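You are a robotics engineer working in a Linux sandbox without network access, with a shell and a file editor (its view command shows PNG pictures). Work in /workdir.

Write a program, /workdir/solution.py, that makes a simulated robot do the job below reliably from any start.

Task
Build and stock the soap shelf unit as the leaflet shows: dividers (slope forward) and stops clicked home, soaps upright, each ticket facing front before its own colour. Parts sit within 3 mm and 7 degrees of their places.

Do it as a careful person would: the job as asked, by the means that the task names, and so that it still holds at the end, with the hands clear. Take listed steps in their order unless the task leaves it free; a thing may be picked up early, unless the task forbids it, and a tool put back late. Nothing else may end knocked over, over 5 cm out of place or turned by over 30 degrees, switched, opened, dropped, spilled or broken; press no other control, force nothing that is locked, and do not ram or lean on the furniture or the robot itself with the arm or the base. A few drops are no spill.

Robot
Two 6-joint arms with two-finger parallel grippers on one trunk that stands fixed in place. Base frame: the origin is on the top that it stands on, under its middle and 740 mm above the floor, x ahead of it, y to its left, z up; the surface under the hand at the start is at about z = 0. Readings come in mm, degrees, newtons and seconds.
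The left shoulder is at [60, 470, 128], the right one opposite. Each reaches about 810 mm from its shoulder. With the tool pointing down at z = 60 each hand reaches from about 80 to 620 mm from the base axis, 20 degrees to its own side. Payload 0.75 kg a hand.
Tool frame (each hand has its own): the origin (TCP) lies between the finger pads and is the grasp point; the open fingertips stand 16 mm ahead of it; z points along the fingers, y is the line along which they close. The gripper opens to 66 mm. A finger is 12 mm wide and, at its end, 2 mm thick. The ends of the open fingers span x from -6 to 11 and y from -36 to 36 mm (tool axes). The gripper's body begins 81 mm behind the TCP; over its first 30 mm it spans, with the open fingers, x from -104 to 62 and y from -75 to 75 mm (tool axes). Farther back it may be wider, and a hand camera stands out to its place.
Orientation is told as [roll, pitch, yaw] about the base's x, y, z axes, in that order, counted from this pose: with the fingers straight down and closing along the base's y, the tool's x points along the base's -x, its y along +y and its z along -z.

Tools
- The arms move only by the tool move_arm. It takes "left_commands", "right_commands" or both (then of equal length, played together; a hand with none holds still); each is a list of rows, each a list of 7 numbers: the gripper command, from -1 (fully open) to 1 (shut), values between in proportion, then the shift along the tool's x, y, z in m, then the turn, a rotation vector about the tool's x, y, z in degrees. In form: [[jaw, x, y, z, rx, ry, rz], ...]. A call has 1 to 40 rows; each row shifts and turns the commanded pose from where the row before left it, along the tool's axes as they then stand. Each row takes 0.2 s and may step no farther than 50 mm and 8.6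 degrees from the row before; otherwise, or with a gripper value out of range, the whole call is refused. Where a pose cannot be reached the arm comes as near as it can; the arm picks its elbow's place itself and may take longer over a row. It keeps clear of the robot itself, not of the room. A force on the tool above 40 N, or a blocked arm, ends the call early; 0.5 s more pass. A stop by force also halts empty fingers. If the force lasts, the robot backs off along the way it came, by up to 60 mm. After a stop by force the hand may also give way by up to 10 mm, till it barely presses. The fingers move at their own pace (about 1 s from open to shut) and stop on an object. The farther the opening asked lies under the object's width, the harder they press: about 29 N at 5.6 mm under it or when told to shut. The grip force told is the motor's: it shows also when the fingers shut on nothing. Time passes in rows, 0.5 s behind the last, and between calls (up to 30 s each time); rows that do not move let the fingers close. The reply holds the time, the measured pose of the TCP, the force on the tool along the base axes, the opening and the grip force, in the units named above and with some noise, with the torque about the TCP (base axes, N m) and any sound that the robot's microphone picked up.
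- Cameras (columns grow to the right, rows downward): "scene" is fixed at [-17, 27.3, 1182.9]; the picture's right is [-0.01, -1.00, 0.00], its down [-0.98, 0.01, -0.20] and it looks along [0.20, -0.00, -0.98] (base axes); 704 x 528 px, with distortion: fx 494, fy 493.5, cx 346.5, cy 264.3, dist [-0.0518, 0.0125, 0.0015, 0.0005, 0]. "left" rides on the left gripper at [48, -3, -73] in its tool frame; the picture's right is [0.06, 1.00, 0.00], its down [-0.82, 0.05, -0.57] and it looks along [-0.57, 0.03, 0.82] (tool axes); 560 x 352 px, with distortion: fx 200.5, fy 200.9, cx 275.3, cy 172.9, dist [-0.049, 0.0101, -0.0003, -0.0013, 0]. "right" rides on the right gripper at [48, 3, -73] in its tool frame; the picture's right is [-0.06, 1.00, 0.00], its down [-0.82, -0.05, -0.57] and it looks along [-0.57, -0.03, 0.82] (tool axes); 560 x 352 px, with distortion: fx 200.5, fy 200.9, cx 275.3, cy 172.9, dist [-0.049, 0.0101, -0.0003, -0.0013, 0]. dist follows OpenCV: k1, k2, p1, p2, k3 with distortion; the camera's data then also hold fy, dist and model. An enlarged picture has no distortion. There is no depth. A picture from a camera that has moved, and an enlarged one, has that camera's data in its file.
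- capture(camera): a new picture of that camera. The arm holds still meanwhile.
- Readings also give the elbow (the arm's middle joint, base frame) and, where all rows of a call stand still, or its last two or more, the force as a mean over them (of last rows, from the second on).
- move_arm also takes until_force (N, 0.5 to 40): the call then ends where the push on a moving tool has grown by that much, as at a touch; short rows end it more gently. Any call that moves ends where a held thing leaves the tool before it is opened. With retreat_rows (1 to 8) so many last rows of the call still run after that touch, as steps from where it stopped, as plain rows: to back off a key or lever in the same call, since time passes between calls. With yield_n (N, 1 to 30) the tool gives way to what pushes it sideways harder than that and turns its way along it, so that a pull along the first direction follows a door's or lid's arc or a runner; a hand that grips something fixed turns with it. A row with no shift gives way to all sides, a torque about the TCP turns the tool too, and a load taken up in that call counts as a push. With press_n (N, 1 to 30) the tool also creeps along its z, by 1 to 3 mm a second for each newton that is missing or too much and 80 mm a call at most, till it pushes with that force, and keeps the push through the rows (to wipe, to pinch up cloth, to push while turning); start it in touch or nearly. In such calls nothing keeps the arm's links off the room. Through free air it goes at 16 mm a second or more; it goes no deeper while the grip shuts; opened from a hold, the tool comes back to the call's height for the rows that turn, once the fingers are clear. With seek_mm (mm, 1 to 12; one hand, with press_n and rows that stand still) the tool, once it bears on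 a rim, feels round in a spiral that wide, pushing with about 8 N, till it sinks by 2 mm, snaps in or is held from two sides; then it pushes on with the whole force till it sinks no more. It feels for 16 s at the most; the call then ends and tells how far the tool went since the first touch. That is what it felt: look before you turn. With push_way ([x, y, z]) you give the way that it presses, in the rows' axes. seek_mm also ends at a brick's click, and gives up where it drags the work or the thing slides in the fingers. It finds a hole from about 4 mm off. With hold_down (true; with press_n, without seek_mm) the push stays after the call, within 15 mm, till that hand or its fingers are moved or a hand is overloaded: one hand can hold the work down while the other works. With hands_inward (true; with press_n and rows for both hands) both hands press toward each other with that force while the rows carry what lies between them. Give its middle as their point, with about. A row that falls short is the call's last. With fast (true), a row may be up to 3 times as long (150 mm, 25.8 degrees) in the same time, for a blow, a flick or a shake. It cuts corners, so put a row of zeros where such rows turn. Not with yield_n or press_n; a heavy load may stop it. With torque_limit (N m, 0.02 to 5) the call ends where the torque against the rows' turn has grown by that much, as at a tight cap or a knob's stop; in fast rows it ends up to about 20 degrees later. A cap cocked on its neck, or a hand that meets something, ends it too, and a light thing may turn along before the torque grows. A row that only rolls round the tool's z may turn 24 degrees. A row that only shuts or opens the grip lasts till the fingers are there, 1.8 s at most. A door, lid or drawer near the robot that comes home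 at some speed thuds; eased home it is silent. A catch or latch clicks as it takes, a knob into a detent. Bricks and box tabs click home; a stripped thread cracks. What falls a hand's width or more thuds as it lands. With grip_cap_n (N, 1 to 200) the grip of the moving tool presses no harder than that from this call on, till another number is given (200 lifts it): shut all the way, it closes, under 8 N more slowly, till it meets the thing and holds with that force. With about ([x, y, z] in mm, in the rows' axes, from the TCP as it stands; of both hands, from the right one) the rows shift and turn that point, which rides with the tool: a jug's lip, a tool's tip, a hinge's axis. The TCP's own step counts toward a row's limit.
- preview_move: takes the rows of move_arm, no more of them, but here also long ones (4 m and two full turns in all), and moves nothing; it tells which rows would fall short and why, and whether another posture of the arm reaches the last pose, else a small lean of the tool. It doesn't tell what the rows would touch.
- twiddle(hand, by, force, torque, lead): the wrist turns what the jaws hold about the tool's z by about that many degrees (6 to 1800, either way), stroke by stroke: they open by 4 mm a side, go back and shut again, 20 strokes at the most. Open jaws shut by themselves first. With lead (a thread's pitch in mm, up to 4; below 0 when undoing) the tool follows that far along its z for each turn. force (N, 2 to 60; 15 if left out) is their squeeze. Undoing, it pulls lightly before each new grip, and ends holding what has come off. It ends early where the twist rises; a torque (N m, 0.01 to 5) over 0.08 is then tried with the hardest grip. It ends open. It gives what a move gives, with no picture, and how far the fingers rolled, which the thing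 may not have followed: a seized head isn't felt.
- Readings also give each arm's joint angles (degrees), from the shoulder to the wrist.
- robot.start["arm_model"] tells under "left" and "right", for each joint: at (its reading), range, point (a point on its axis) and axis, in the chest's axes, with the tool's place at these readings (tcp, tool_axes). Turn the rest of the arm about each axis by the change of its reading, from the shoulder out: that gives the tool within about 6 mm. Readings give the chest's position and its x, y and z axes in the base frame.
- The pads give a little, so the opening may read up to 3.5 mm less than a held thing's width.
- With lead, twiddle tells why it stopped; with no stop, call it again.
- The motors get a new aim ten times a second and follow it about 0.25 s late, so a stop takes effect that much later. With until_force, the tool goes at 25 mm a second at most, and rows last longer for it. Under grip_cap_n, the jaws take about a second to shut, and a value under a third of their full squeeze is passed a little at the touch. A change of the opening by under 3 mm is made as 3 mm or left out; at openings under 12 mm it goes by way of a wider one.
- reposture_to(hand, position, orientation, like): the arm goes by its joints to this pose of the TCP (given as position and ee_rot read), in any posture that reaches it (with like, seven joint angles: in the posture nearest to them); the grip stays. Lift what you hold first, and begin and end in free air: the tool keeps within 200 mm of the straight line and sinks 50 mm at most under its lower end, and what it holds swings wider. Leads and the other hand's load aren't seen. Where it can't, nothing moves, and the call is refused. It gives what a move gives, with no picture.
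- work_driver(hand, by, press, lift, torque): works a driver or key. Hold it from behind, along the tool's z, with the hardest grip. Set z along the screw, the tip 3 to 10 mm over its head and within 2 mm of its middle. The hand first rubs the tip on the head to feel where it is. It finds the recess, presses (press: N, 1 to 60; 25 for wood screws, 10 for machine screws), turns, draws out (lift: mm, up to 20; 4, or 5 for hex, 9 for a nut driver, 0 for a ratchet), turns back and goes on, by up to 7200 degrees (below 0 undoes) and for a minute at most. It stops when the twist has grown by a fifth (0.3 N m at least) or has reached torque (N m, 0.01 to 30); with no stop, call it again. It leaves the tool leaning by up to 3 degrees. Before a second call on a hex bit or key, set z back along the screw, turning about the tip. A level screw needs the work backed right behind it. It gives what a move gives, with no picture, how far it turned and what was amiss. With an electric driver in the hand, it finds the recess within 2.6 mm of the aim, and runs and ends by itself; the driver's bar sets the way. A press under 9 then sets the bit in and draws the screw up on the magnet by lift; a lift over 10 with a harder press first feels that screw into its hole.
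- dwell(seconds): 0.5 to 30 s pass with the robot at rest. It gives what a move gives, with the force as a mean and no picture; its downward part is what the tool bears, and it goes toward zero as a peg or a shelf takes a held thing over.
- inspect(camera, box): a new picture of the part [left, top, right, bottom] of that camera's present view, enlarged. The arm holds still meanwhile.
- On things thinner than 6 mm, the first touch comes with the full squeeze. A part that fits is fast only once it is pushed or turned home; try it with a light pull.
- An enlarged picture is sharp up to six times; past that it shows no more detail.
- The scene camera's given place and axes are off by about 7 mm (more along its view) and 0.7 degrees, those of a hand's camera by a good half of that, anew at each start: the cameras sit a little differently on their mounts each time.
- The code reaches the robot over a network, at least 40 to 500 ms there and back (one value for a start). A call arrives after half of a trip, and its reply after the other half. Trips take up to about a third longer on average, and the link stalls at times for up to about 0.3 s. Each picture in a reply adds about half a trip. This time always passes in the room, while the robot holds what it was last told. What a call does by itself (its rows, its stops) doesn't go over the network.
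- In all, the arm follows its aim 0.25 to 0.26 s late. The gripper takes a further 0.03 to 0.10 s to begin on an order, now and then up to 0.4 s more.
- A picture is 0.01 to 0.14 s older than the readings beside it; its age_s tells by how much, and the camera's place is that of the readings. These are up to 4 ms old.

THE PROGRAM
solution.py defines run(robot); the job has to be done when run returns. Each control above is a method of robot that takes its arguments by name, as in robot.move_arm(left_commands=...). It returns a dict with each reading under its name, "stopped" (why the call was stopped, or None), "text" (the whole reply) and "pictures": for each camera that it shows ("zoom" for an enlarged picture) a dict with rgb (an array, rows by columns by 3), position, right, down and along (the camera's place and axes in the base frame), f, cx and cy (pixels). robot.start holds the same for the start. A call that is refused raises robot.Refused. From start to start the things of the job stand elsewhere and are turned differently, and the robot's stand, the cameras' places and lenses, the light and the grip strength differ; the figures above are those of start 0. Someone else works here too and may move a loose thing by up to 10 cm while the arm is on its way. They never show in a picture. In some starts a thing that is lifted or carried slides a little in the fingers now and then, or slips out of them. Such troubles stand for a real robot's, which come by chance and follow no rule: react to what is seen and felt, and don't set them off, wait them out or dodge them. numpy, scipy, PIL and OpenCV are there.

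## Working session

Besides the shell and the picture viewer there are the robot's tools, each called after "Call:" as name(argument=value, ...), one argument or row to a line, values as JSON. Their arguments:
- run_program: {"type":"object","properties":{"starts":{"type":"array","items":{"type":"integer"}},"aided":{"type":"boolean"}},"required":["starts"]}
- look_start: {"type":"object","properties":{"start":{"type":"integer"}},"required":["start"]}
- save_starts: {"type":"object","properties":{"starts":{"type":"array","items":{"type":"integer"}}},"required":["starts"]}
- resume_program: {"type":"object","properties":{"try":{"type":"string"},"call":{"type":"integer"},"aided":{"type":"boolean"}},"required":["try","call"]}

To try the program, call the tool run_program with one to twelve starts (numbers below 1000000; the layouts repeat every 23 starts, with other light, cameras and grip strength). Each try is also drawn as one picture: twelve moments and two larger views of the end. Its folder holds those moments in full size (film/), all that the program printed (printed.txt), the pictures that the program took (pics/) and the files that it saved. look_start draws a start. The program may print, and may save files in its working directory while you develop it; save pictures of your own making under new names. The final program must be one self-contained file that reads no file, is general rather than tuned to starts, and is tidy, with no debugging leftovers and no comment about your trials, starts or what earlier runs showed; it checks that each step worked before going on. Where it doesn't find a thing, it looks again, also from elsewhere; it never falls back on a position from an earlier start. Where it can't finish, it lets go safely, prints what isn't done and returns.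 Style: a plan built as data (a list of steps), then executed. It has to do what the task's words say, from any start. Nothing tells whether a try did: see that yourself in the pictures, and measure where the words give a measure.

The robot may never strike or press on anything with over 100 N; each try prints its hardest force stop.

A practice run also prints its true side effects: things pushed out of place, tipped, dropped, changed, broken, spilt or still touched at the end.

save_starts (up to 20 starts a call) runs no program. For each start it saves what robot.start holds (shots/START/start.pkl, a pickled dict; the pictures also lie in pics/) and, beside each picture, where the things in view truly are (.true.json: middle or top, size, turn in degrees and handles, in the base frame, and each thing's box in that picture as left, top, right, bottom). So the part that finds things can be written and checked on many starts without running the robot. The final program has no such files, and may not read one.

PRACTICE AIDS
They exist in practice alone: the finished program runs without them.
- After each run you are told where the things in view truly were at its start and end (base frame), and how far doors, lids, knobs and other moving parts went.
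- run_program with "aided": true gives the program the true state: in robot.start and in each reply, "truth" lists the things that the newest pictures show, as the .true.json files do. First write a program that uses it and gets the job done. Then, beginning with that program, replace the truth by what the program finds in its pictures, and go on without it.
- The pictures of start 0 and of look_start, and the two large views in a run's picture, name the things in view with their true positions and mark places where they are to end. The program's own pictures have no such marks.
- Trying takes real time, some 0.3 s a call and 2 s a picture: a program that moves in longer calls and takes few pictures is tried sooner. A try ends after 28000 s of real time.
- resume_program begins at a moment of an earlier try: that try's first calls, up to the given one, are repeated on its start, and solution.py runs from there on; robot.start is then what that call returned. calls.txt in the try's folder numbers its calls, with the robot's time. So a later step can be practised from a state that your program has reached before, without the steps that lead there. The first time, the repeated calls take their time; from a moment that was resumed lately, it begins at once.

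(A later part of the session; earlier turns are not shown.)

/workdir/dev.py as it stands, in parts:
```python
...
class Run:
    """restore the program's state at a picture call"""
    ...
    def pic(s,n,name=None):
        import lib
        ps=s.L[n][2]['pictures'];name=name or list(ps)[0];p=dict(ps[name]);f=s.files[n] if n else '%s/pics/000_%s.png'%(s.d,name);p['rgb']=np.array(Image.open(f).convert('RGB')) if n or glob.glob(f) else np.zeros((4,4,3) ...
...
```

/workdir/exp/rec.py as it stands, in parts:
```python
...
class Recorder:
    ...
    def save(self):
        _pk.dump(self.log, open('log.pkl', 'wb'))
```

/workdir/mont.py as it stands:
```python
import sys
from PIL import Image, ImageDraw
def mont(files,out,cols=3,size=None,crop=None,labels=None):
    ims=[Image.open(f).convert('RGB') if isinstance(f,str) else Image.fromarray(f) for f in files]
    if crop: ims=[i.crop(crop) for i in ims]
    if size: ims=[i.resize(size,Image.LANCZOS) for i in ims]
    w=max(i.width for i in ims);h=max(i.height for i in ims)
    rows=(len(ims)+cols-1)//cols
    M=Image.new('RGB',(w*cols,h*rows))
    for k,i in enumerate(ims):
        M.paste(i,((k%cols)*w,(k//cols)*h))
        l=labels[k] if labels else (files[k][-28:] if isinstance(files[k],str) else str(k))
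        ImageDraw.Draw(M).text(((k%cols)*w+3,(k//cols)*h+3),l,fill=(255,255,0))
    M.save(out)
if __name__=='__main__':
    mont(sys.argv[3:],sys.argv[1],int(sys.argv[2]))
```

```bash
cd /workdir; awk '/STEP orange ticket/{f=1} f' runs/037_start91/log.txt | grep -v -E "^ *[0-9]+ +[0-9]+ +(fit|soaps)" | head -130 | cut -c1-190
```

```text
 337   564 STEP orange ticket
 338   564 HOP left rack [ 0. 64.] -> base [-57.1  64. ] 3/14/-10 yaw -90 8.52
 339   570   travel [ 1.4 -1.   0.4  0.3  0.2  0.3]
 341   572   go [ 0.6 -0.1 -0.1  0.2  0.2  0. ]
 342   572   settle 0 [ 0.9 -0.8  0.4  0.3  0.2  0. ] -> [ 0.9 -0.8  0.4  0.3  0.2  0. ]
 343   575   go [-0.4 -0.6  0.   0.   0.3 -0.2]
 344   575   settle 0 [-0.3 -0.5  0.1  0.1  0.2 -0.3] -> [-0.3 -0.5  0.1  0.1  0.2 -0.3]
 347   579   jaw 0 1.90 25.80 [ 0.   0.1 -0.2  0.1  0.   0. ]
 348   580   go [-0.4  0.6 -1.1  0.   0.1 -0.3]
 348   580   held [ 0.  -0.6  0.4  0.   0.   0. ]
 349   586   travel [ 0.3  0.   1.4 -0.1  0.2 -0.1]
 351   588   go [ 0.4  0.3  0.8  0.1 -0.1  0. ]
 352   588   settle 0 [ 0.6  0.4  1.4  0.4  0.  -0.1] -> [ 0.6  0.4  1.4  0.4  0.  -0.1]
 353   590   go [-0.3 -0.1  0.2  0.2 -0.1  0. ]
 354   590   height 2.33 -> 1.95
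 355   592   seat True (0, 0) 1.27
 356   593   jaw 13 12.90 0.00 [ 0.1 -0.1  0.   0.   0.   0. ]
 357   595   go [-0.7  0.5 -0.6  0.2  0.1 -0.1]
 357   595   put [0. 0. 0. 0. 0. 0.]
 358   595 HOP right base [-57.1  64. ] -> base [-57.1 -64. ] 3/14/-0 yaw 90 0.04
 360   610   travel [ 0.1 -1.2 -1.6 -0.2  0.   0. ]
 362   612   go [ 0.4 -0.3 -0.8  0.1  0.  -0.1]
 363   612   settle 0 [ 1.1  0.  -0.1  0.   0.  -0.1] -> [ 1.1  0.  -0.1  0.   0.  -0.1]
 364   614   go [ 0.3 -0.4 -0.4  0.   0.1 -0.1]
 366   616   settle 1 [ 1.1 -0.2 -0.1  0.2 -0.1 -0.1] -> [-0.2 -0.1  0.4  0.3  0.1 -0.1]
 369   619   jaw 0 1.90 26.50 [ 0.   0.1  0.7  0.  -0.1  0. ]
 370   621   go [ 0.2  0.8  4.   0.2 -0.1 -0.1]
 370   621   held [ 0.  -0.4  0.7  0.1  0.   0. ]
 371   626   travel [ 1.   0.5  0.   0.1  0.  -0.2]
 373   628   go [ 0.8 -0.3 -0.6  0.2 -0.1  0. ]
 375   629   settle 1 [ 1.4  0.1 -0.3  0.1 -0.1  0. ] -> [ 0.4 -0.6 -0.2 -0.1  0.   0. ]
 376   631   go [0.  0.3 0.6 0.2 0.1 0. ]
 377   632   push 5 [ 0.6  0.1  2.2  0.   0.  -0.1] [ 0.2 -4.1  6.2]
 378   632   height -0.30 -> -0.04
 379   634   seat True (0, 0) -0.08
 380   635   jaw 13 12.90 0.10 [-0.6  0.1  0.1  0.1 -0.2  0.1]
 381   637   go [ 0.4  1.   3.5  0.3 -0.1  0. ]
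 382   637   part ticket [ 0.4 -0.4 -0.2  0.4  4.4  0. ] 81 0.87 0.89 
 382   637   put [0. 0. 0. 0. 0. 0.]
 382   637 STEP END orange ticket
 382   637 STEP pink ticket
 383   637 HOP left rack [  0. -64.] -> base [-57.1   0. ] 3/14/-0 yaw -90 0.05
 385   650   travel [ 0.9 -0.4  0.4 -0.3 -0.2  0.1]
 387   652   go [-0.5 -0.7  0.4 -0.1  0.1  0. ]
 388   652   settle 0 [-0.3 -0.6  0.2  0.1  0.1 -0.1] -> [-0.3 -0.6  0.2  0.1  0.1 -0.1]
 389   655   go [-0.2 -0.6 -0.3 -0.1  0.   0.1]
 390   655   settle 0 [ 0.  -0.6  0.   0.1  0.1  0.1] -> [ 0.  -0.6  0.   0.1  0.1  0.1]
 393   658   jaw 0 1.90 26.10 [ 0.   0.1 -0.1  0.  -0.1  0. ]
 394   660   go [-0.4  0.6 -0.5  0.2  0.2 -0.3]
 394   660   held [ 0.  -0.9  0.   0.   0.   0. ]
 395   666   travel [ 1.6 -0.5  2.3 -0.3 -0.1 -0.2]
 397   668   go [-0.3 -0.6  0.4  0.2  0.   0.2]
 398   668   settle 0 [-0.2 -0.6  0.7  0.3  0.1  0.2] -> [-0.2 -0.6  0.7  0.3  0.1  0.2]
 399   670   go [-0.3  0.   0.4  0.   0.  -0.1]
 400   671   push 5 [ 0.1 -0.4  2.5  0.   0.   0. ] [-3.6 10.3  5. ]
 401   671   height -0.36 -> -0.41
 402   673   seat True (0, 0) -0.26
 403   674   jaw 13 12.90 0.00 [ 0.  -0.1  0.   0.   0.   0. ]
 404   676   go [-0.9  1.4  1.   0.2  0.1 -0.1]
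 405   676   part ticket [ 0.  -0.3  0.7 -1.1 -0.2  0. ] 72 1.00 1.00 
 405   676   put [0. 0. 0. 0. 0. 0.]
 405   676 STEP END pink ticket
 405   676 STEP green ticket
 406   676 HOP left rack [0. 0.] -> base [-57.1  64. ] 3/14/-0 yaw -90 0.07
 407   683   travel [-1.   0.4  0.2 -0.1  0.1 -0.1]
 409   685   go [-0.2  0.  -0.5 -0.1  0.1  0.1]
 410   685   settle 0 [ 0.3 -0.2  0.1  0.1  0.1  0.1] -> [ 0.3 -0.2  0.1  0.1  0.1  0.1]
 411   687   go [ 0.  -0.2 -0.4 -0.2 -0.3  0.1]
 412   687   settle 0 [ 0.2 -0.2  0.  -0.1 -0.2  0. ] -> [ 0.2 -0.2  0.  -0.1 -0.2  0. ]
 415   691   jaw 0 1.90 25.90 [-0.1  0.6  0.  -0.2  0.   0. ]
 416   693   go [-1.   0.7 -1.1  0.1  0.2 -0.2]
 416   693   held [ 0.   0.1 -0.1 -0.1  0.   0. ]
 417   698   travel [0.5 0.1 0.6 0.2 0.  0.1]
 419   700   go [-0.3 -0.2  0.6  0.2  0.2 -0.2]
 420   700   settle 0 [ 0.  -1.   0.4 -0.1  0.3 -0.1] -> [ 0.  -1.   0.4 -0.1  0.3 -0.1]
 421   702   go [-0.4 -1.  -5.   0.  -0.1  0.1]
 422   703   push 5 [ 0.7 -0.4  6.3  0.2  0.4 -0.1] [-1.8  3.8  1.3]
 423   703   height 1.26 -> 0.31
 424   705   seat True (0, 0) 0.16
 425   706   jaw 13 12.90 0.10 [-0.1  0.1 -0.2  0.  -0.1  0. ]
 426   708   go [-0.7  1.1  0.2  0.4  0.2 -0.3]
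 427   708   part ticket [ 0.   0.   0.2 -0.3  0.3  0.2] 72 1.00 1.00 
 427   708   put [0. 0. 0. 0. 0. 0.]
 427   708 STEP END green ticket
 429   721   travel [ 0.6 -0.6 -0.5 -0.2  0.1  0.2]
 430   721   part ticket [ 0.5 -0.9  2.  -1.2  1.4  0.1] 115 0.92 0.96 
 430   721   part ticket [ 0.3 -0.2 -1.3  7.5  0.7 -0.2] 105 0.82 0.88 
 430   721   part ticket [ 0.3 -0.8 -0.9 -9.2  0.4  0.6] 111 0.88 0.92 
 430   721   part ticket [ 0.1  0.2  0.5  0.4 -0.6  0.1] 115 0.92 0.88 
 430   721   part ticket [-0.2  0.8 -1.9  9.2 -2.  -0.3] 105 0.95 0.97 
 430   721   part ticket [-0.1 -0.5 -1.6 -8.  -2.   0. ] 107 0.93 0.93 
 430   721   part ticket [-0.1  1.1  0.6  1.6  0.6 -0.1] 21 0.77 0.69 
 430   721   part ticket [-0.3  0.  -2.   5.2 -1.1 -0.2] 10 0.45 0.52 
 430   721   part ticket [-0.2  1.5  0.1 -4.1 -0.7 -0.1] 26 0.96 0.92 
 431   724   travel [ 1.  -1.2  1.6 -0.1  0.   0. ]
 432   724   part ticket [ 0.2 -0.7  2.4 -3.1  2.2 -0.1] 30 0.96 0.86 
 432   724   part ticket [ 0.1 -0.7  1.1  3.7  0.4  0. ] 33 0.96 0.93 
 432   724   part ticket [ 0.2  0.8  0.4 -6.2  1.6 -0.1] 15 0.40 0.37 
 432   724   part ticket [ 0.   0.1  1.  -0.7 -1.1  0. ] 98 0.87 0.82 
 432   724   part ticket [-0.2  0.9 -1.1  8.  -2.8 -0.1] 117 0.96 0.98 
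 432   724   part ticket [-0.3 -0.6 -1.3 -9.7 -2.6  0.4] 104 0.95 0.98 
 432   724   part ticket [0.3 0.7 0.1 0.7 0.5 0. ] 113 0.85 0.90 
 432   724   part ticket [ 0.   0.7 -2.6  8.1 -0.9 -0.6] 111 0.82 0.87 
 432   724   part ticket [-0.1  0.  -2.3 -7.8 -1.   0.3] 100 0.80 0.80 
 432   724 REVIEW [('oo', 0.1, -1.5, 5.4), ('pp', -0.0, -0.0, -0.0), ('gg', -0.2, 2.5, 4.5)]
 432   724 STEP orange ticket
 433   724 HOP right base [-57.  -65.5] -> base [-57.1 -64. ] 3/14/-0 yaw 90 0.05
 434   732   travel [ 0.6 -0.6  0.8 -0.1  0.1 -0.1]
 436   734   go [ 1.1 -1.7 -0.9 -0.3  0.3 -0.1]
 438   735   settle 1 [ 1.6 -0.8 -0.6 -0.1  0.1  0.1] -> [ 0.   0.  -0.3  0.2  0.4  0. ]
 439   737   go [ 0.  -1.5 -0.4 -0.1  0.1  0. ]
 441   739   settle 1 [ 0.9 -1.3 -0.1 -0.2  0.   0. ] -> [-0.4 -0.3  0.   0.2  0.2 -0.1]
 444   742   jaw 0 1.90 26.10 [-0.1  0.1  0.   0.   0.   0. ]
 445   744   go [ 0.3  0.9  3.8  0.5 -0.1  0.1]
 445   744   held [ 0.  -0.3 -0.1  0.2  0.   0. ]
 446   747   travel [ 0.1 -0.6  0.8  0.  -0.1  0.1]
 448   749   go [ 0.2  0.   0.3  0.   0.  -0.1]
 449   749   settle 0 [ 0.7  0.2  0.8 -0.1  0.1 -0.3] -> [ 0.7  0.2  0.8 -0.1  0.1 -0.3]
 450   752   go [-0.6  1.  -6.8  0.1  0.2  0. ]
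 451   753   push 5 [0.7 0.1 0.7 0.  0.1 0. ] [-1.8 -3.8  7.2]
 452   753   height 8.62 -> 8.70
 453   754   seat False (0, 0) 8.50
 454   756   go [ 0.   0.6  3.6  0.5 -0.1  0. ]
 455   757   go [-0.1  0.4  3.8  0.4 -0.2 -0.1]
 460   764    side ticket [ 0.3  0.3 -0.7  0.4  0.   0. ] 40 0.37 0.43 
 460   764    side ticket [-0.1  1.7 -3.9  9.7 -0.1 -0.2] 93 0.91 0.74 
 460   764    side ticket [-0.2 -3.2 -3.8 -2.  -0.1 -0.3] 93 0.92 0.75 
 460   764    side ticket [ 0.1  3.2 -0.2 10.2  0.   0. ] 35 0.32 0.30 
 460   764    side ticket [ 0.  -4.9 -1.5 -5.9 -0.1  0. ] 41 0.44 0.41 
 460   764    side ticket [ 0.  -0.6  2.8  2.5  0.   0. ] 21 0.22 0.27 
```

```bash
cd /workdir && for s in 89 107; do echo == $s; grep -E "TROUBLE|!!.*(force|N)|REVIEW|LOSE|LAY|HOP|ONWARD|ACROSS" runs/037_start$s/log.txt | grep -v snap | cut -c1-215 | awk '!/HOP/ || ++n>0' | head -75; done
```

```text
== 89
  32    57 HOP left rack [130.   0.] -> base [ 9.1 96. ] 4/22/-0 yaw -90 7.51
  53   100 HOP right base [ 9.1 96. ] -> base [  9.1 -96. ] 4/22/-0 yaw -90 0.27
  79   147 HOP left rack [166.   0.] -> base [ 9.1 96. ] 4/22/-0 yaw -90 7.55
 103   190 HOP right base [ 9.1 96. ] -> base [  9.1 -32. ] 4/22/-0 yaw -90 0.29
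 128   236 HOP left rack [202.   0.] -> base [ 9.1 96. ] 4/22/-0 yaw -90 7.59
 149   275 HOP left rack [238.   0.] -> base [ 9.1 32. ] 4/22/24 yaw -90 7.64
 176   319 HOP right rack [ 40. -64.] -> base [-28. -64.] 4/14/5 yaw 90 5.44
 201   369 HOP left rack [40.  0.] -> base [-28.  64.] 4/14/-0 yaw -90 10.79
 226   413 HOP right base [-28.  64.] -> base [-28.   0.] 4/14/-0 yaw 90 0.88
 252   460 HOP left rack [40. 64.] -> base [-28.  64.] 4/14/-0 yaw -90 4.13
 282   513 HOP right rack [ 80. -64.] -> base [ 33.2 -64. ] 4/14/10 yaw 90 1.15
 309   565 HOP right rack [80.  0.] -> base [33.2  0. ] 4/14/24 yaw 90 4.21
 339   614   ACROSS back stop [0. 0. 0. 0. 0. 0.] 
 354   641   ACROSS back stop [0. 0. 0. 0. 0. 0.] 
 369   669   ACROSS back stop [0. 0. 0. 0. 0. 0.] 
 385   698   ACROSS back stop [0. 0. 0. 0. 0. 0.] 
 401   726   ACROSS back stop [0. 0. 0. 0. 0. 0.] 
 417   755   ACROSS back stop [0. 0. 0. 0. 0. 0.] 
 418   763 TROUBLE carry_out a back stop does not go into its place
 425   770 ONWARD right -> base [33.2  0. ]
 442   802   ACROSS back stop [0. 0. 0. 0. 0. 0.] 
 460   833   ACROSS back stop [0. 0. 0. 0. 0. 0.] 
 476   862   ACROSS back stop [0. 0. 0. 0. 0. 0.] 
 492   890   ACROSS back stop [0. 0. 0. 0. 0. 0.] 
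 506   914 HOP left rack [80. 64.] -> base [33.2 64. ] 4/14/-5 yaw 90 6.49
 534   962 HOP left rack [ 0. 64.] -> base [-57.1  64. ] 3/14/-5 yaw -90 9.09
 564  1014   ACROSS ticket [0. 0. 0. 0. 0. 0.] 
 575  1034 HOP right base [-57.1  64. ] -> base [-57.1 -64. ] 3/14/-0 yaw 90 0.06
 607  1086 HOP left rack [  0. -64.] -> base [-57.1   0. ] 3/14/10 yaw -90 1.13
 631  1129 HOP left rack [0. 0.] -> base [-57.1  64. ] 3/14/-0 yaw -90 0.02
 660  1184 REVIEW [('oo', -0.0, -0.0, -0.0), ('pp', -0.0, 0.0, 0.0), ('gg', 0.0, 0.0, 0.0)]
 662  1191 HOP right table [ 186.8 -306.1] -> base [-12. -64.] 54/17/-0 yaw 0 0.27
 691  1241 HOP right table [ 295.2 -482.7] -> base [-12.  64.] 54/17/-0 yaw 180 0.30
 732  1305 HOP right table [ 143.2 -174.4] -> base [-12.   0.] 27/17/-0 yaw 90 0.66
 767  1362 HOP right table [ 459.4 -201.5] -> base [ 16.7 -64. ] 54/17/10 yaw 180 1.71
 796  1418 HOP right table [425.7 -32. ] -> base [16.7 64. ] 54/17/10 yaw 0 1.14
 827  1477 HOP right base [15.4 65.7] -> base [16.7 64. ] 54/17/-0 yaw 180 1.35
 856  1521 HOP right base [16.1 66.5] -> base [16.7 64. ] 54/17/-0 yaw 180 0.96
 880  1560 HOP right table [ 247.8 -388.4] -> base [16.7  0. ] 54/6/-0 yaw 0 4.22
 916  1619 REVIEW [('oo', -0.0, -0.0, 0.0), ('pp', 0.0, 0.0, 0.0), ('gg', -0.0, 0.0, 0.0), ('fo', 0.0, -0.0, 0.0), ('fg', -0.2, -0.8, 0.0), ('fp', 0.1, 0.5, 0.0), ('bo', -0.4, 0.2, 0.0), ('bg', -0.5, -1.1, 0.0), ('b
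== 107
  32    54 HOP left rack [130.   0.] -> base [ 9.1 32. ] 4/22/-0 yaw -90 7.62
  52    92 HOP right base [ 9.1 32. ] -> base [  9.1 -96. ] 4/22/-0 yaw -90 0.33
  76   134 HOP left rack [166.   0.] -> base [ 9.1 32. ] 4/22/-0 yaw -90 7.66
  98   172 HOP right base [ 9.1 32. ] -> base [  9.1 -32. ] 4/22/-0 yaw -90 0.36
 123   212 HOP left rack [202.   0.] -> base [ 9.1 32. ] 4/22/5 yaw -90 0.55
 146   252 HOP left rack [238.   0.] -> base [ 9.1 96. ] 4/22/-0 yaw -90 0.31
 168   286 HOP left rack [ 40. -64.] -> base [-28.  64.] 4/14/-0 yaw -90 10.76
 188   317 HOP right base [-28.  64.] -> base [-28. -64.] 4/14/-0 yaw 90 0.85
 212   359 HOP left rack [40.  0.] -> base [-28.   0.] 4/14/5 yaw -90 4.46
 235   398   !! stopped in row 2 (left hand): the force on the tool passed its limit at 40 N (the readings are from after the stop); the commanded pose is now the measured one None []
 237   401   !! None pop []
 243   409   ACROSS front stop [0. 0. 0. 0. 0. 0.] 
 260   436   ACROSS front stop [0. 0. 0. 0. 0. 0.] 
 274   458 HOP left rack [40. 64.] -> base [-28.  64.] 4/14/-0 yaw -90 3.56
 298   499 HOP left rack [ 80. -64.] -> base [ 33.2 -64. ] 4/14/32 yaw -90 5.61
 323   536   ACROSS back stop [0. 0. 0. 0. 0. 0.] 
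 337   558 HOP left rack [80.  0.] -> base [33.2  0. ] 4/14/16 yaw -90 1.18
 361   593 HOP left rack [80. 64.] -> base [33.2 64. ] 4/14/-0 yaw -90 0.13
 384   628 HOP left rack [ 0. 64.] -> base [-57.1  64. ] 3/14/-10 yaw -90 8.20
 404   659 HOP right base [-57.1  64. ] -> base [-57.1 -64. ] 3/14/-0 yaw 90 0.03
 427   698 HOP left rack [  0. -64.] -> base [-57.1   0. ] 3/14/-0 yaw -90 0.08
 450   737 HOP left rack [0. 0.] -> base [-57.1  64. ] 3/14/-0 yaw -90 0.05
 476   785 REVIEW [('oo', -0.0, -0.0, -0.0), ('pp', -0.0, 0.0, -0.0), ('gg', -0.0, 0.0, -0.0)]
 478   791 HOP right table [ 116.6 -153.8] -> base [-12. -64.] 54/17/-0 yaw 0 0.17
 509   841 HOP right table [ 303.6 -248.6] -> base [-12.  64.] 54/17/-0 yaw 0 0.32
 536   885 HOP right table [ 400.2 -279.2] -> base [-12.   0.] 27/17/-0 yaw 90 0.77
 564   933 HOP right table [  54. -290.] -> base [ 16.7 -64. ] 54/17/-0 yaw 180 0.46
 594   985 HOP right table [ 461.1 -262. ] -> base [16.7 64. ] 54/17/-0 yaw 0 0.81
 638  1051 HOP left table [399.4  45.7] -> base [16.7  0. ] 54/6/16 yaw 180 6.85
 674  1121 REVIEW [('oo', -0.0, -0.0, -0.0), ('pp', -0.4, 0.5, 3.8), ('gg', -0.0, -0.0, -0.0), ('fo', -0.3, 1.6, 0.0), ('fg', -0.8, 1.1, 0.0), ('fp', -0.3, 1.3, 0.0), ('bo', -0.5, 0.2, 0.0), ('bg', -1.0, 1.4, 0.0), 
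 675  1121 TROUBLE next_hop no hand reaches both the part and its place
 682  1128 TROUBLE next_hop no hand reaches both the part and its place
 688  1128 TROUBLE next_hop no hand reaches both the part and its place
 694  1128 TROUBLE next_hop no hand reaches both the part and its place
 700  1128 TROUBLE next_hop no hand reaches both the part and its place
 706  1128 TROUBLE next_hop no hand reaches both the part and its place
 712  1128 TROUBLE next_hop no hand reaches both the part and its place
 718  1128 TROUBLE next_hop no hand reaches both the part and its place
 724  1128 TROUBLE next_hop no hand reaches both the part and its place
 730  1128 TROUBLE next_hop no hand reaches both the part and its place
 730  1128 TROUBLE carry_out pink ticket: no hand reaches both the part and its place
 736  1128 TROUBLE next_hop no hand reaches both the part and its place
 742  1128 TROUBLE next_hop no hand reaches both the part and its place
 748  1128 TROUBLE next_hop no hand reaches both the part and its place
 754  1128 TROUBLE next_hop no hand reaches both the part and its place
 760  1128 TROUBLE next_hop no hand reaches both the part and its place
 766  1128 TROUBLE next_hop no hand reaches both the part and its place
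 772  1128 TROUBLE next_hop no hand reaches both the part and its place
 778  1128 TROUBLE next_hop no hand reaches both the part and its place
 784  1128 TROUBLE next_hop no hand reaches both the part and its place
 790  1128 TROUBLE next_hop no hand reaches both the part and its place
 790  1128 TROUBLE carry_out pink ticket: no hand reaches both the part and its place
```

```bash
cd /workdir && sed -n 60,90p dev.py; cat src/d_fitting.py; grep -n -A22 "^def ticket\|TICKET" src/c_models.py | head -120
```

```text
        R.survey.values=S['values'].copy();R.survey.doubt=S['doubt'].astype(float);R.survey.fixtures=S['fixtures'];R.survey.fold()
        sh=lambda k:lib.TICKETS[k[1:]] if k[0]=='T' else lib.SOAPS[k[1:]] if k[0]=='S' else getattr(lib,k)
        R.parts=[lib.Part(sh(k),h,p.copy(),home) for k,h,p,home in S['parts']]
        for h,a in R.arms.items():
            for k,v in S['arms'][h].items(): setattr(a,k,v)
            a.grip=a.grip and lib.Grip(**a.grip)
            a.load=next((p for p in R.parts if p.holder==h),None)
        if S['fixtures']: R.surroundings=lib.keep_outs(R.frame_of('base'),R.frame_of('rack'))
        return R
    def pics(s): return [i for i,e in enumerate(s.L) if e[0] in('capture','inspect')]
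def show(p,pose,model,scenery=(),screens=(),scale=1.5,img=None,size=None):
    import lib
    if size: scale=size/max(p.size)
    e=lib.visible_edges(p,pose,list(model),list(scenery),list(screens))
    if img is None:
        im=p.rgb.astype(float);g=150/np.percentile(im,80);img=cv2.resize(np.clip(im*g,0,255).astype(np.uint8),None,fx=scale,fy=scale,interpolation=cv2.INTER_CUBIC)
    if len(e.points)==0: return img
    px=p.project(lib.apply(pose,e.points));nm,off,rise=lib.edge_responses(p,pose,e,1.5);f,st=lib.edge_peaks(off,rise,1.5);blur=0.25+0.1*p.focal[0]/lib.apply(pose,e.points)[:,2]
    for u,g in zip(px,(abs(f)<2.5*blur)&(st>.08)):
        u=(u+.5)*scale-.5;cv2.circle(img,(int(u[0]*16),int(u[1]*16)),11,(0,255,0) if g else (255,0,0),-1,cv2.LINE_AA,4)
    return img
def showall(r,n,scale=1.3,size=None):
    import lib
    R=r.room(n);p=lib.Picture(r.pic(n));c=r.cam(n);V=lib.inverse(R.survey.camera(c,p));held=R.bodies([c]) if c in R.arms else []
    scr=lib.moved(lib.inverse(R.survey.mount(c)),lib.fingers(R.arms[c].width)) if c in R.arms else []
    if held: held=lib.moved(lib.inverse(V)@lib.inverse(R.survey.mount(c)),R.bodies_on(c))
    return show(p,V,R.bodies()+held,[(lib.TABLE,lib.HERE)],scr,scale,size=size)
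# ---------------------------------------------------------------- fitting shapes to a picture

@dataclass
class Edges:
    """Points on a model's edges that a picture should show; a contrast of zero means either way."""
    points: np.ndarray
    ways: np.ndarray
    lines: np.ndarray
    contrast: np.ndarray
    on_outline: np.ndarray


@dataclass
class Fit:
    """A model's frame in the camera, what the picture tells of it, and how many of its edge points were seen:
    their number, their share, and their share among those that would move if the frame were wrong."""
    pose: np.ndarray
    information: np.ndarray
    seen: int = 0
    share: float = 0.0
    proof: float = 0.0


def normals_of(picture, pose, points, ways):
    pixels = picture.project(apply(pose, points))
    along = unit(picture.project(apply(pose, points + 0.2 * ways)) - pixels)
    return pixels, np.stack([-along[:, 1], along[:, 0]], 1)


def visible_edges(picture, pose, model, scenery, screens):
    """The model's edge points in view. Scenery (model's frame) and screens (camera's) only hide."""
    points = np.concatenate([apply(t, solid.points) for solid, t in model])
    ways = np.concatenate([solid.ways @ t[:3, :3].T for solid, t in model])
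    lines = np.concatenate([solid.lines + 200 * i for i, (solid, _) in enumerate(model)])
    seen = apply(pose, points)
    pixels, normals = normals_of(picture, pose, points, ways)
    end_on = np.abs(np.sum(unit(seen) * (ways @ pose[:3, :3].T), 1)) >= 0.97
    keep = (seen[:, 2] > 20) & picture.holds(pixels, 4) & ~end_on
    points, ways, lines, seen, pixels, normals = (a[keep] for a in (points, ways, lines, seen, pixels, normals))
    bodies = moved(pose, model + scenery) + screens
    keep = cast(unit(seen), bodies)[0] > np.linalg.norm(seen, axis=1) - 0.3
    points, ways, lines, seen, pixels, normals = (a[keep] for a in (points, ways, lines, seen, pixels, normals))
    side = normals * (0.25 * picture.focal[0] / seen[:, 2])[:, None]
    (one, ahead), (other, behind) = (cast(unit(picture.rays(pixels + s)), bodies) for s in (side, -side))
    on_outline = np.maximum(one, other) > np.minimum(one, other) + 4
    keep = (ahead != behind) & (np.maximum(ahead, behind) < TONE_INDEX["unsure"])
    return Edges(points[keep], ways[keep], lines[keep], CONTRASTS[ahead, behind][keep], on_outline[keep])


def edge_responses(picture, pose, edges, reach):
    """The points' normals, some offsets along them, and how well the picture shows each edge at each offset."""
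    pixels, normals = normals_of(picture, pose, edges.points, edges.ways)
    offsets = np.arange(-math.ceil(reach) - 1.5, math.ceil(reach) + 1.6, 0.5)
    spots = pixels[:, None] + normals[:, None] * offsets[:, None]
    along = np.stack([normals[:, 1], -normals[:, 0]], 1)[:, None]
    profile = sum(picture.sample(spots + k * along) for k in (-1, 0, 1)) / 3
    profile = (profile[:, :-2] + profile[:, 1:-1] + profile[:, 2:]) / 3
    ahead, behind = profile[:, 4:], profile[:, :-4]
    light = cv2.blur(profile[..., 0], (31, 1), borderType=cv2.BORDER_REPLICATE)
    rise = (ahead - behind) / (light[:, 2:-2, None] + 3)
    rise = np.where(edges.contrast.any(1)[:, None], np.einsum("noc,nc->no", rise, edges.contrast),
                    np.linalg.norm(rise, axis=2))
    return normals, offsets[3:-3], rise * picture.holds(spots[:, 3:-3], 1.5)


def edge_peaks(offsets, rise, reach):
    """Offset and strength of the best edge on each normal; near ones count for more."""
    peak = (rise[:, 1:-1] >= rise[:, :-2]) & (rise[:, 1:-1] > rise[:, 2:])
    worth = np.sqrt(np.clip(rise[:, 1:-1], 0, 0.6)) * peak * np.exp(-0.5 * (offsets[1:-1] / reach) ** 2)
    best, row = worth.argmax(1), np.arange(len(rise))
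    before, at, after = rise[row, best], rise[row, best + 1], rise[row, best + 2]
    fine = 0.25 * (before - after) / np.minimum(before - 2 * at + after, -1e-6)
    return offsets[best + 1] + np.clip(fine, -0.25, 0.25), np.where(worth[row, best] > 0, at, 0.0)


def edge_slopes(picture, pose, points, normals):
    """Pixels that each point moves along its normal per mm and degree of the model."""
    seen = apply(pose, points)
    pixels = picture.project(seen)
    moves = [picture.project(seen + 0.01 * pose[:3, i]) - pixels for i in range(3)]
    slope = np.stack([np.sum(move * normals, 1) for move in moves], 1) * 100
    return np.hstack([slope, np.radians(np.cross(points, slope))])


def line_shares(edges):
    """The points of one edge err together, so a long edge counts for less than its length."""
    return 1 / (1 + np.bincount(edges.lines)[edges.lines] / 4)


def search_edges(picture, pose, edges, doubt):
    """The frame, among those that the doubt allows along its three loosest ways, in which most edges are shown."""
    if len(edges.points) < 6:
        return pose
    shares, root = line_shares(edges) * np.where(edges.on_outline, 1, 0.25), np.linalg.cholesky(doubt)
    slopes = edge_slopes(picture, pose, edges.points, normals_of(picture, pose, edges.points, edges.ways)[1])
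    ways = root @ np.linalg.svd(slopes @ root * np.sqrt(shares)[:, None], full_matrices=False)[2][:3].T
    moves = slopes @ ways
    shares *= np.sqrt(np.linalg.norm(moves, axis=1))
    widest = 2.5 * np.abs(moves).max(0)
    counts = np.clip(widest / 1.2, 1, 13).astype(int)
    trials = np.stack(np.meshgrid(*(np.linspace(-2.5, 2.5, 2 * count + 1) for count in counts)), -1).reshape(-1, 3)
    _, offsets, rise = edge_responses(picture, pose, edges, min(widest.sum(), 90))
    worth = np.sqrt(np.clip(rise - 0.03, 0, 0.5)).astype(np.float32)
    worth = cv2.dilate(worth, np.ones((1, 2 * int((widest / counts).max() / 1.5) + 1)))
    worth = worth * (shares / shares.sum())[:, None]
    scores = -0.004 * np.sum(trials ** 2, 1)
    for row, move in zip(worth, moves):
        scores += row.take(np.rint(2 * (trials @ move - offsets[0])).astype(int), mode="clip")
    return pose @ twist(ways @ trials[np.argmax(scores)])


def fit_edges(picture, guess, doubt, model, scenery=(), screens=(), reaches=(4, 3, 2, 1.5), start=None):
    """Fit a model's frame in the camera to the picture; doubt is the covariance of the guess."""
    pose, prior = start, np.linalg.inv(doubt)
    if start is None:
        pose = search_edges(picture, guess, visible_edges(picture, guess, model, list(scenery), list(screens)), doubt)
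        reaches = np.multiply(reaches, max(1.0, picture.focal[0] / np.linalg.norm(guess[:3, 3]) / 2.5))
    for round_, reach in enumerate(reaches):
        if round_ % 2 == 0:
            edges = visible_edges(picture, pose, model, list(scenery), list(screens))
        if len(edges.points) < 6:
            return Fit(guess, np.zeros((6, 6)))
        normals, offsets, rise = edge_responses(picture, pose, edges, reach)
        found, strength = edge_peaks(offsets, rise, reach)
        slopes = edge_slopes(picture, pose, edges.points, normals)
        blur = 0.25 + 0.1 * picture.focal[0] / apply(pose, edges.points)[:, 2]
        trust = np.clip((strength - 0.04) / 0.2, 0, 1) / blur ** 2 * line_shares(edges)
        off, step = untwist(inverse(guess) @ pose), np.zeros(6)
        for scale in (reach, reach, reach / 1.5, reach / 2, reach / 2):
            miss = found - slopes @ step
            weight = trust / (1 + (miss / (scale * np.maximum(blur / 0.5, 1))) ** 2) ** 2
            information = slopes.T @ (slopes * weight[:, None])
            step = np.linalg.solve(information + prior, slopes.T @ (weight * found) - prior @ off)
        pose = pose @ twist(step)
        good = (np.abs(found - slopes @ step) < 2.5 * blur) & (strength > 0.08)
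    plain = 0.2 + edges.contrast.any(1)
    telling = plain * line_shares(edges) * np.sqrt(np.sum(slopes @ doubt * slopes, 1))
    return Fit(pose, information, int(good.sum()), np.average(good, weights=plain), np.average(good, weights=telling))


def reaches_for(picture, guess, doubt):
    """How many pixels to search on each side of an edge, round by round."""
    reach = np.clip(3 * math.sqrt(np.trace(doubt[:3, :3])) * picture.focal[0] / np.linalg.norm(guess[:3, 3]), 4, 20)
    return (reach, reach, reach / 1.5, reach / 2, 3, 2, 1.5, 1.5) if reach > 5 else (4, 3, 2, 1.5)


def spread(shift, angle):
    """Covariance of a frame from the spreads of its three shifts and three turns."""
    return np.diag(np.r_[np.broadcast_to(shift, 3), np.broadcast_to(angle, 3)].astype(float) ** 2)


def adjoint(t):
    """Matrix that carries a small motion (mm, degrees) of frame t into the frame that t is given in."""
    r = t[:3, :3]
    return np.block([[r, np.radians(np.cross(t[:3, 3], r.T).T)], [np.zeros((3, 3)), r]])


def carried(doubt, t):
    a = adjoint(t)
    return a @ doubt @ a.T
120:TICKETS = {colour: plate_shape("ticket", colour, 3, 48, 34) for colour in COLOURS}
121-SOAP_BANDS = tuple(block(xs, (-26.6, 26.6), (0.3, 16), "band") for xs in ((-13.35, -13.1), (13.1, 13.35)))
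122-SOAP_EXTENT = (-13.3, 13.3), (-26.7, 26.7), (0.2, 83.7)
123-SOAPS = {colour: Shape("soap", colour, (block(*SOAP_EXTENT, colour), *SOAP_BANDS), 27, 54, 84) for colour in COLOURS}
124-
125-TABLE = block((-3000, 3000), (-3000, 3000), (-50, 0), "table", edges=False)
126-
127-# The base's frame lies on the table under its middle, x toward its back, y to the left.
128-DECK = 18.0
129-SLOT_FLOOR = 9.0
130-LANES = (64.0, 0.0, -64.0)
131-DIVIDER_YS = (96.0, 32.0, -32.0, -96.0)
132:DIVIDER_X, BACK_STOP_X, FRONT_STOP_X, TICKET_X = 9.1, 33.2, -28.0, -57.1
133-RIM = 0.3
134-BASE_SLOTS = [(DIVIDER_X, y, 50 + RIM, 2 + RIM) for y in DIVIDER_YS] + [
135-    (x, y, shape.thickness / 2 + RIM, shape.length / 2 + RIM) for y in LANES
136:    for x, shape in ((BACK_STOP_X, BACK_STOP), (FRONT_STOP_X, FRONT_STOP), (TICKET_X, TICKETS["green"]))]
137-BASE = block((-72, 72), (-112, 112), (0, DECK), "base", slots=BASE_SLOTS)
138-
139-# The rack's frame lies on the table under its middle ticket, x toward the dividers.
140-RACK_TOP, RACK_FLOOR = 14.0, 6.0
141-RACK = block((-17, 255), (-98, 98), (0, RACK_TOP), "wood", spacing=2.5)
142-RACK_DIVIDER_XS = (130.0, 166.0, 202.0, 238.0)
143-RACK_FRONT_STOP_X, RACK_BACK_STOP_X = 40.0, 80.0
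144-
145-
146-def wedge(material, *sections, **options):
147-    """Convex body through rectangles (z, xs, ys)."""
148-    return Solid([(x, y, z) for z, xs, ys in sections for x in xs for y in ys], material, **options)
149-
150-
151-# The hand in the tool's frame: one finger with the grip shut, and the body behind the fingers.
152-TIP = 16.0
153-FINGER_END, FINGER_WAIST = (TIP, (-1.1, 9.1), (0, 1.4)), (-24, (-14.8, 17.2), (3.9, 19.5))
154-FINGER_ROOT = wedge("unsure", (-22, (-15, 18), (3.7, 20)), (-50, (-27, 28), (6.5, 37)), (-81, (-27, 28), (9, 42)),
155-                    spacing=4)
156-FINGER_SEEN = (wedge("black", FINGER_END, FINGER_WAIST, spacing=1.0), FINGER_ROOT)
157-FINGER = (wedge("unsure", (TIP, (-6, 10), (-0.4, 2.2)), (-24, (-16, 18), (3.3, 20.3)), spacing=3), FINGER_ROOT)
158-HAND_BODY = (block((-45, 62), (-75, 75), (-220, -81), "unsure", spacing=50),
```

```bash
cd /workdir && python3 - <<'E'
from dev import *
ims=[]
for d,ns in (('037_start91',(430,432)),('037_start107',(668,670))):
    r=Run(d)
    for n in ns:
        if n not in r.files: print(d,n,[k for k in r.files if abs(k-n)<8]);continue
        im=r.pic(n)['rgb'][110:270,170:390].astype(float);im=np.clip(im*150/np.percentile(im,80),0,255).astype(np.uint8)
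        ims.append(cv2.resize(im,None,fx=3.2,fy=3.2,interpolation=cv2.INTER_CUBIC))
Image.fromarray(np.vstack([np.hstack(ims[:2]),np.hstack(ims[2:])])).save('/tmp/v.png')
E
```

```text
(no output)
```

View /tmp/v.png

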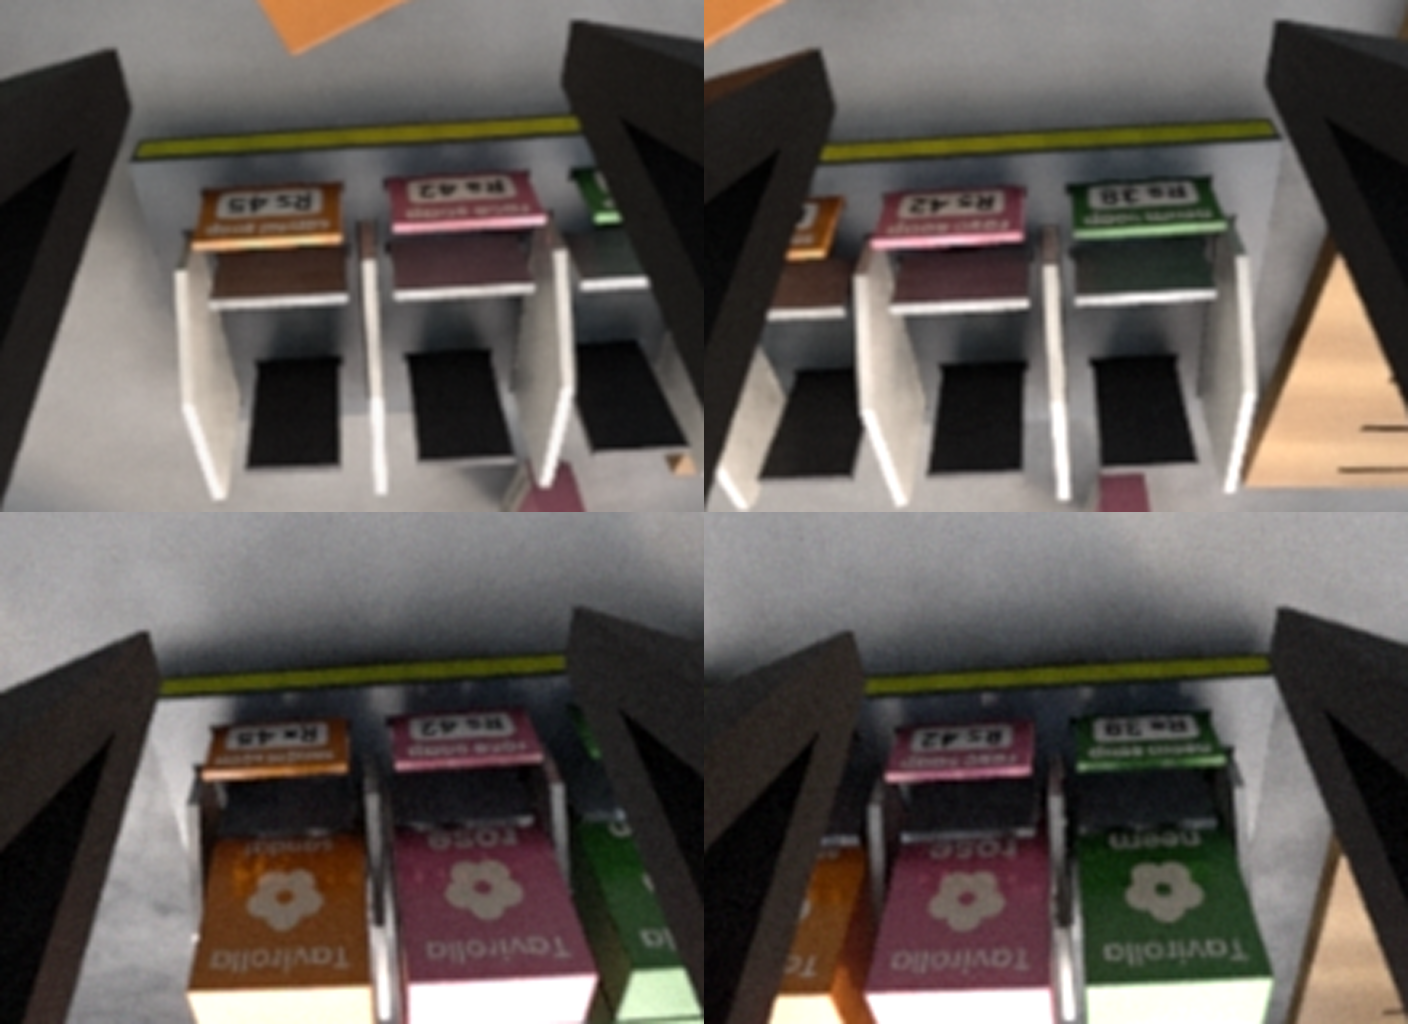

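```bash
cd /workdir && cat > /tmp/hts.py <<'E'
import glob,re,sys
rows=[]
for f in sorted(glob.glob('runs/0[23][0-9]_*/log.txt')):
    if int(f.split('/')[1][:3])<26: continue
    step=None;push=None;h=None
    for l in open(f):
        w=l.split()
        if len(w)<3: continue
        if w[2]=='STEP': step=None if w[3]=='END' else ' '.join(w[3:])
        if w[2]=='go': push=None
        if w[2]=='push': push=l[l.index('push'):].strip()
        if w[2]=='height': h=float(w[-1])
        if w[2]=='seat' and step and 'ticket' in step: rows.append((h,float(w[-1]),w[3],f.split('/')[1],w[0],step,push))
import numpy as np
for name,sel in (('pushed',[r for r in rows if r[6]]),('unpushed',[r for r in rows if not r[6]])):
    hs=np.array([r[0] for r in sel]);print(name,len(sel),np.histogram(hs,[-9,-3,-2,-1,0,1,1.5,2,2.5,3,3.5,4,5,6,8,20]))
for r in sorted(rows,key=lambda r:r[0]):
    if r[6] and 1.4<r[0]<7.5 or r[0]<-2: print(r)
E
python3 /tmp/hts.py; grep -B22 "1121 REVIEW" runs/037_start107/log.txt | grep ticket; awk '$1>=668 && $1<=670' runs/037_start107/log.txt | cut -c1-120
```

```text
 670  1113   part ticket [-0.3  1.   2.6  0.2 -1.8 -0.4] 109 0.97 0.99 
 670  1113   part ticket [-0.4  1.6 -0.2  8.8 -2.9 -0.4] 126 0.99 0.99 
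 670  1113   part ticket [-0.4  0.4 -1.2 -7.8 -1.5 -0.2] 93 0.93 0.91 
 670  1113   part ticket [ 0.1  0.2  0.6  1.5 -0.1  0. ] 82 0.82 0.87 
 670  1113   part ticket [-0.1  0.8 -2.4 10.  -1.3 -0.3] 101 0.86 0.90 
 670  1113   part ticket [-0.1  0.4 -2.2 -5.2 -0.6  0. ] 69 0.73 0.78 
 668  1110   fit right base [ 0.1  0.4  0.   0.   0.1 -0.1] 1377 0.50
 668  1110   part ticket [ 0.   0.   1.5 -0.8 -1.2  0. ] 112 0.98 0.99 
 668  1110   part ticket [-0.3  0.7 -1.   7.9 -2.3  0. ] 91 0.90 0.94 
 668  1110   part ticket [-0.2 -0.5 -1.3 -9.4 -2.4  0.4] 111 0.98 0.99 
 668  1110   part ticket [-0.1  0.3  1.   1.7 -0.4  0.3] 107 0.83 0.91 
 668  1110   part ticket [-0.4  0.9 -1.1 10.5 -1.4  0.2] 99 0.94 0.92 
 668  1110   part ticket [-0.2 -0.3 -1.3 -6.8 -1.5  0.3] 87 0.93 0.86 
 668  1110   part ticket [0. 0. 0. 0. 0. 0.] 0 0.00 0.00 
 668  1110   part ticket [0. 0. 0. 0. 0. 0.] 0 0.00 0.00 
 668  1110   part ticket [0. 0. 0. 0. 0. 0.] 0 0.00 0.00 
 669  1113   travel [-0.3 -1.4 -1.6 -0.2  0.  -0.1]
 670  1113   fit right base [-0.7  0.4  0.5  0.1  0.2 -0.3] 1434 0.52
 670  1113   part ticket [0. 0. 0. 0. 0. 0.] 0 0.00 0.00 
 670  1113   part ticket [0. 0. 0. 0. 0. 0.] 0 0.00 0.00 
 670  1113   part ticket [0. 0. 0. 0. 0. 0.] 0 0.00 0.00 
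 670  1113   part ticket [-0.3  1.   2.6  0.2 -1.8 -0.4] 109 0.97 0.99 
 670  1113   part ticket [-0.4  1.6 -0.2  8.8 -2.9 -0.4] 126 0.99 0.99 
 670  1113   part ticket [-0.4  0.4 -1.2 -7.8 -1.5 -0.2] 93 0.93 0.91 
 670  1113   part ticket [ 0.1  0.2  0.6  1.5 -0.1  0. ] 82 0.82 0.87 
 670  1113   part ticket [-0.1  0.8 -2.4 10.  -1.3 -0.3] 101 0.86 0.90 
 670  1113   part ticket [-0.1  0.4 -2.2 -5.2 -0.6  0. ] 69 0.73 0.78 Traceback (most recent call last):
  File "/tmp/hts.py", line 16, in <module>
    hs=np.array([r[0] for r in sel]);print(name,len(sel),np.histogram(hs,[-9,-3,-2,-1,0,1,1.5,2,2.5,3,3.5,4,5,6,8,20]))
                                                         ~~~~~~~~~~~~^^^^^^^^^^^^^^^^^^^^^^^^^^^^^^^^^^^^^^^^^^^^^^^^^
    sa = np.sort(a[i:i + BLOCK])
    a.sort(axis=axis, kind=kind, order=order, stable=stable)
    ~~~~~~^^^^^^^^^^^^^^^^^^^^^^^^^^^^^^^^^^^^^^^^^^^^^^^^^^
TypeError: '<' not supported between instances of 'float' and 'NoneType'
```

```bash
cd /workdir && awk '$1>=460' runs/037_start91/log.txt | grep -E "TROUBLE|ACROSS|seat|LAY|ONWARD|HOP|LOSE|STEP|SEEK|jaw" | head -40 | cut -c1-170; for f in runs/037_*/log.txt; do echo $f $(grep REVIEW $f | cut -c1-100 | grep -v -E "'oo', -?0.0, -?0.0, -?0.0\), \('pp', -?0.0, -?0.0, -?0.0\), \('gg', -?0.0, -?0.0, -?0.0"); done
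```

```text
 460   764   ACROSS ticket [ 0.   1.9 -4.  10.   0.   0. ] 
 461   771 TROUBLE carry_out a ticket has swivelled in the fingers
 462   772   jaw 0 1.90 25.70 [ 0.   0.  -0.1  0.   0.   0. ]
 463   777 TROUBLE recover the right arm was stopped: stopped in row 21 (right hand): the held thing left the tool; the commanded pose is now the measured one
 464   779   jaw 0 0.00 20.00 [0. 0. 0. 0. 0. 0.]
 464   779 LOSE Torange right [ 282.4 -391.   225.8]
 465   780   jaw 12.00 12.00 0.00 [ 0.   0.  -0.1  0.   0.   0. ]
 477   796 SEEK False base
 479   796 TROUBLE advance no ticket was found
 488   805 TROUBLE advance no ticket was found
 496   805 TROUBLE advance no ticket was found
 504   805 TROUBLE advance no ticket was found
 512   805 TROUBLE advance no ticket was found
 520   805 TROUBLE advance no ticket was found
 528   805 TROUBLE advance no ticket was found
 536   805 TROUBLE advance no ticket was found
 536   805 TROUBLE carry_out orange ticket: no ticket was found
 536   805 STEP green ticket
 544   805 HOP right base [-57.3  66.5] -> base [-57.1  64. ] 3/14/-0 yaw 90 0.03
 553   876   jaw 0 1.90 26.00 [ 0.   0.3  0.   0.  -0.1  0. ]
 562   888   seat False (0, 0) 8.47
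 569   898   ACROSS ticket [  0.   -5.5  -3.2 -12.9   0.    0. ] 
 570   905 TROUBLE carry_out a ticket has swivelled in the fingers
 571   906   jaw 0 1.90 25.60 [0.  0.  0.1 0.  0.  0. ]
 578   913 ONWARD right -> base [-57.1  64. ]
 586   932   seat False (0, 0) 6.48
 593   942   ACROSS ticket [0. 0. 0. 0. 0. 0.] 
 601   956   seat True (0, 0) 1.46
 602   958   jaw 13 12.90 0.00 [-0.1  0.  -0.1  0.   0.   0. ]
 604   960 STEP END green ticket
 604   960 STEP orange ticket
 606   960 TROUBLE advance no ticket was found
 615   969 TROUBLE advance no ticket was found
 623   969 TROUBLE advance no ticket was found
 631   969 TROUBLE advance no ticket was found
 639   969 TROUBLE advance no ticket was found
 647   969 TROUBLE advance no ticket was found
 655   969 TROUBLE advance no ticket was found
 663   969 TROUBLE advance no ticket was found
 671   969 TROUBLE advance no ticket was found
runs/037_start104/log.txt
runs/037_start105/log.txt
runs/037_start106/log.txt
runs/037_start107/log.txt 674 1121 REVIEW [('oo', -0.0, -0.0, -0.0), ('pp', -0.4, 0.5, 3.8), ('gg', -0.0, -0.0, -0.0), ('fo'
runs/037_start108/log.txt
runs/037_start109/log.txt 620 984 REVIEW [('oo', 0.2, -0.6, 2.5), ('pp', 0.0, -0.0, -0.0), ('gg', 0.0, 0.0, 0.0), ('fo', -0 653 1026 REVIEW [('oo', 0.2, -0.4, 2.3), ('pp', 0.0, 0.0, 0.0), ('gg', 0.0, -0.0, 0.0), ('fo', -0.
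runs/037_start110/log.txt
runs/037_start111/log.txt
runs/037_start120/log.txt
runs/037_start89/log.txt
runs/037_start90/log.txt
runs/037_start91/log.txt 432 724 REVIEW [('oo', 0.1, -1.5, 5.4), ('pp', -0.0, -0.0, -0.0), ('gg', -0.2, 2.5, 4.5)]
```

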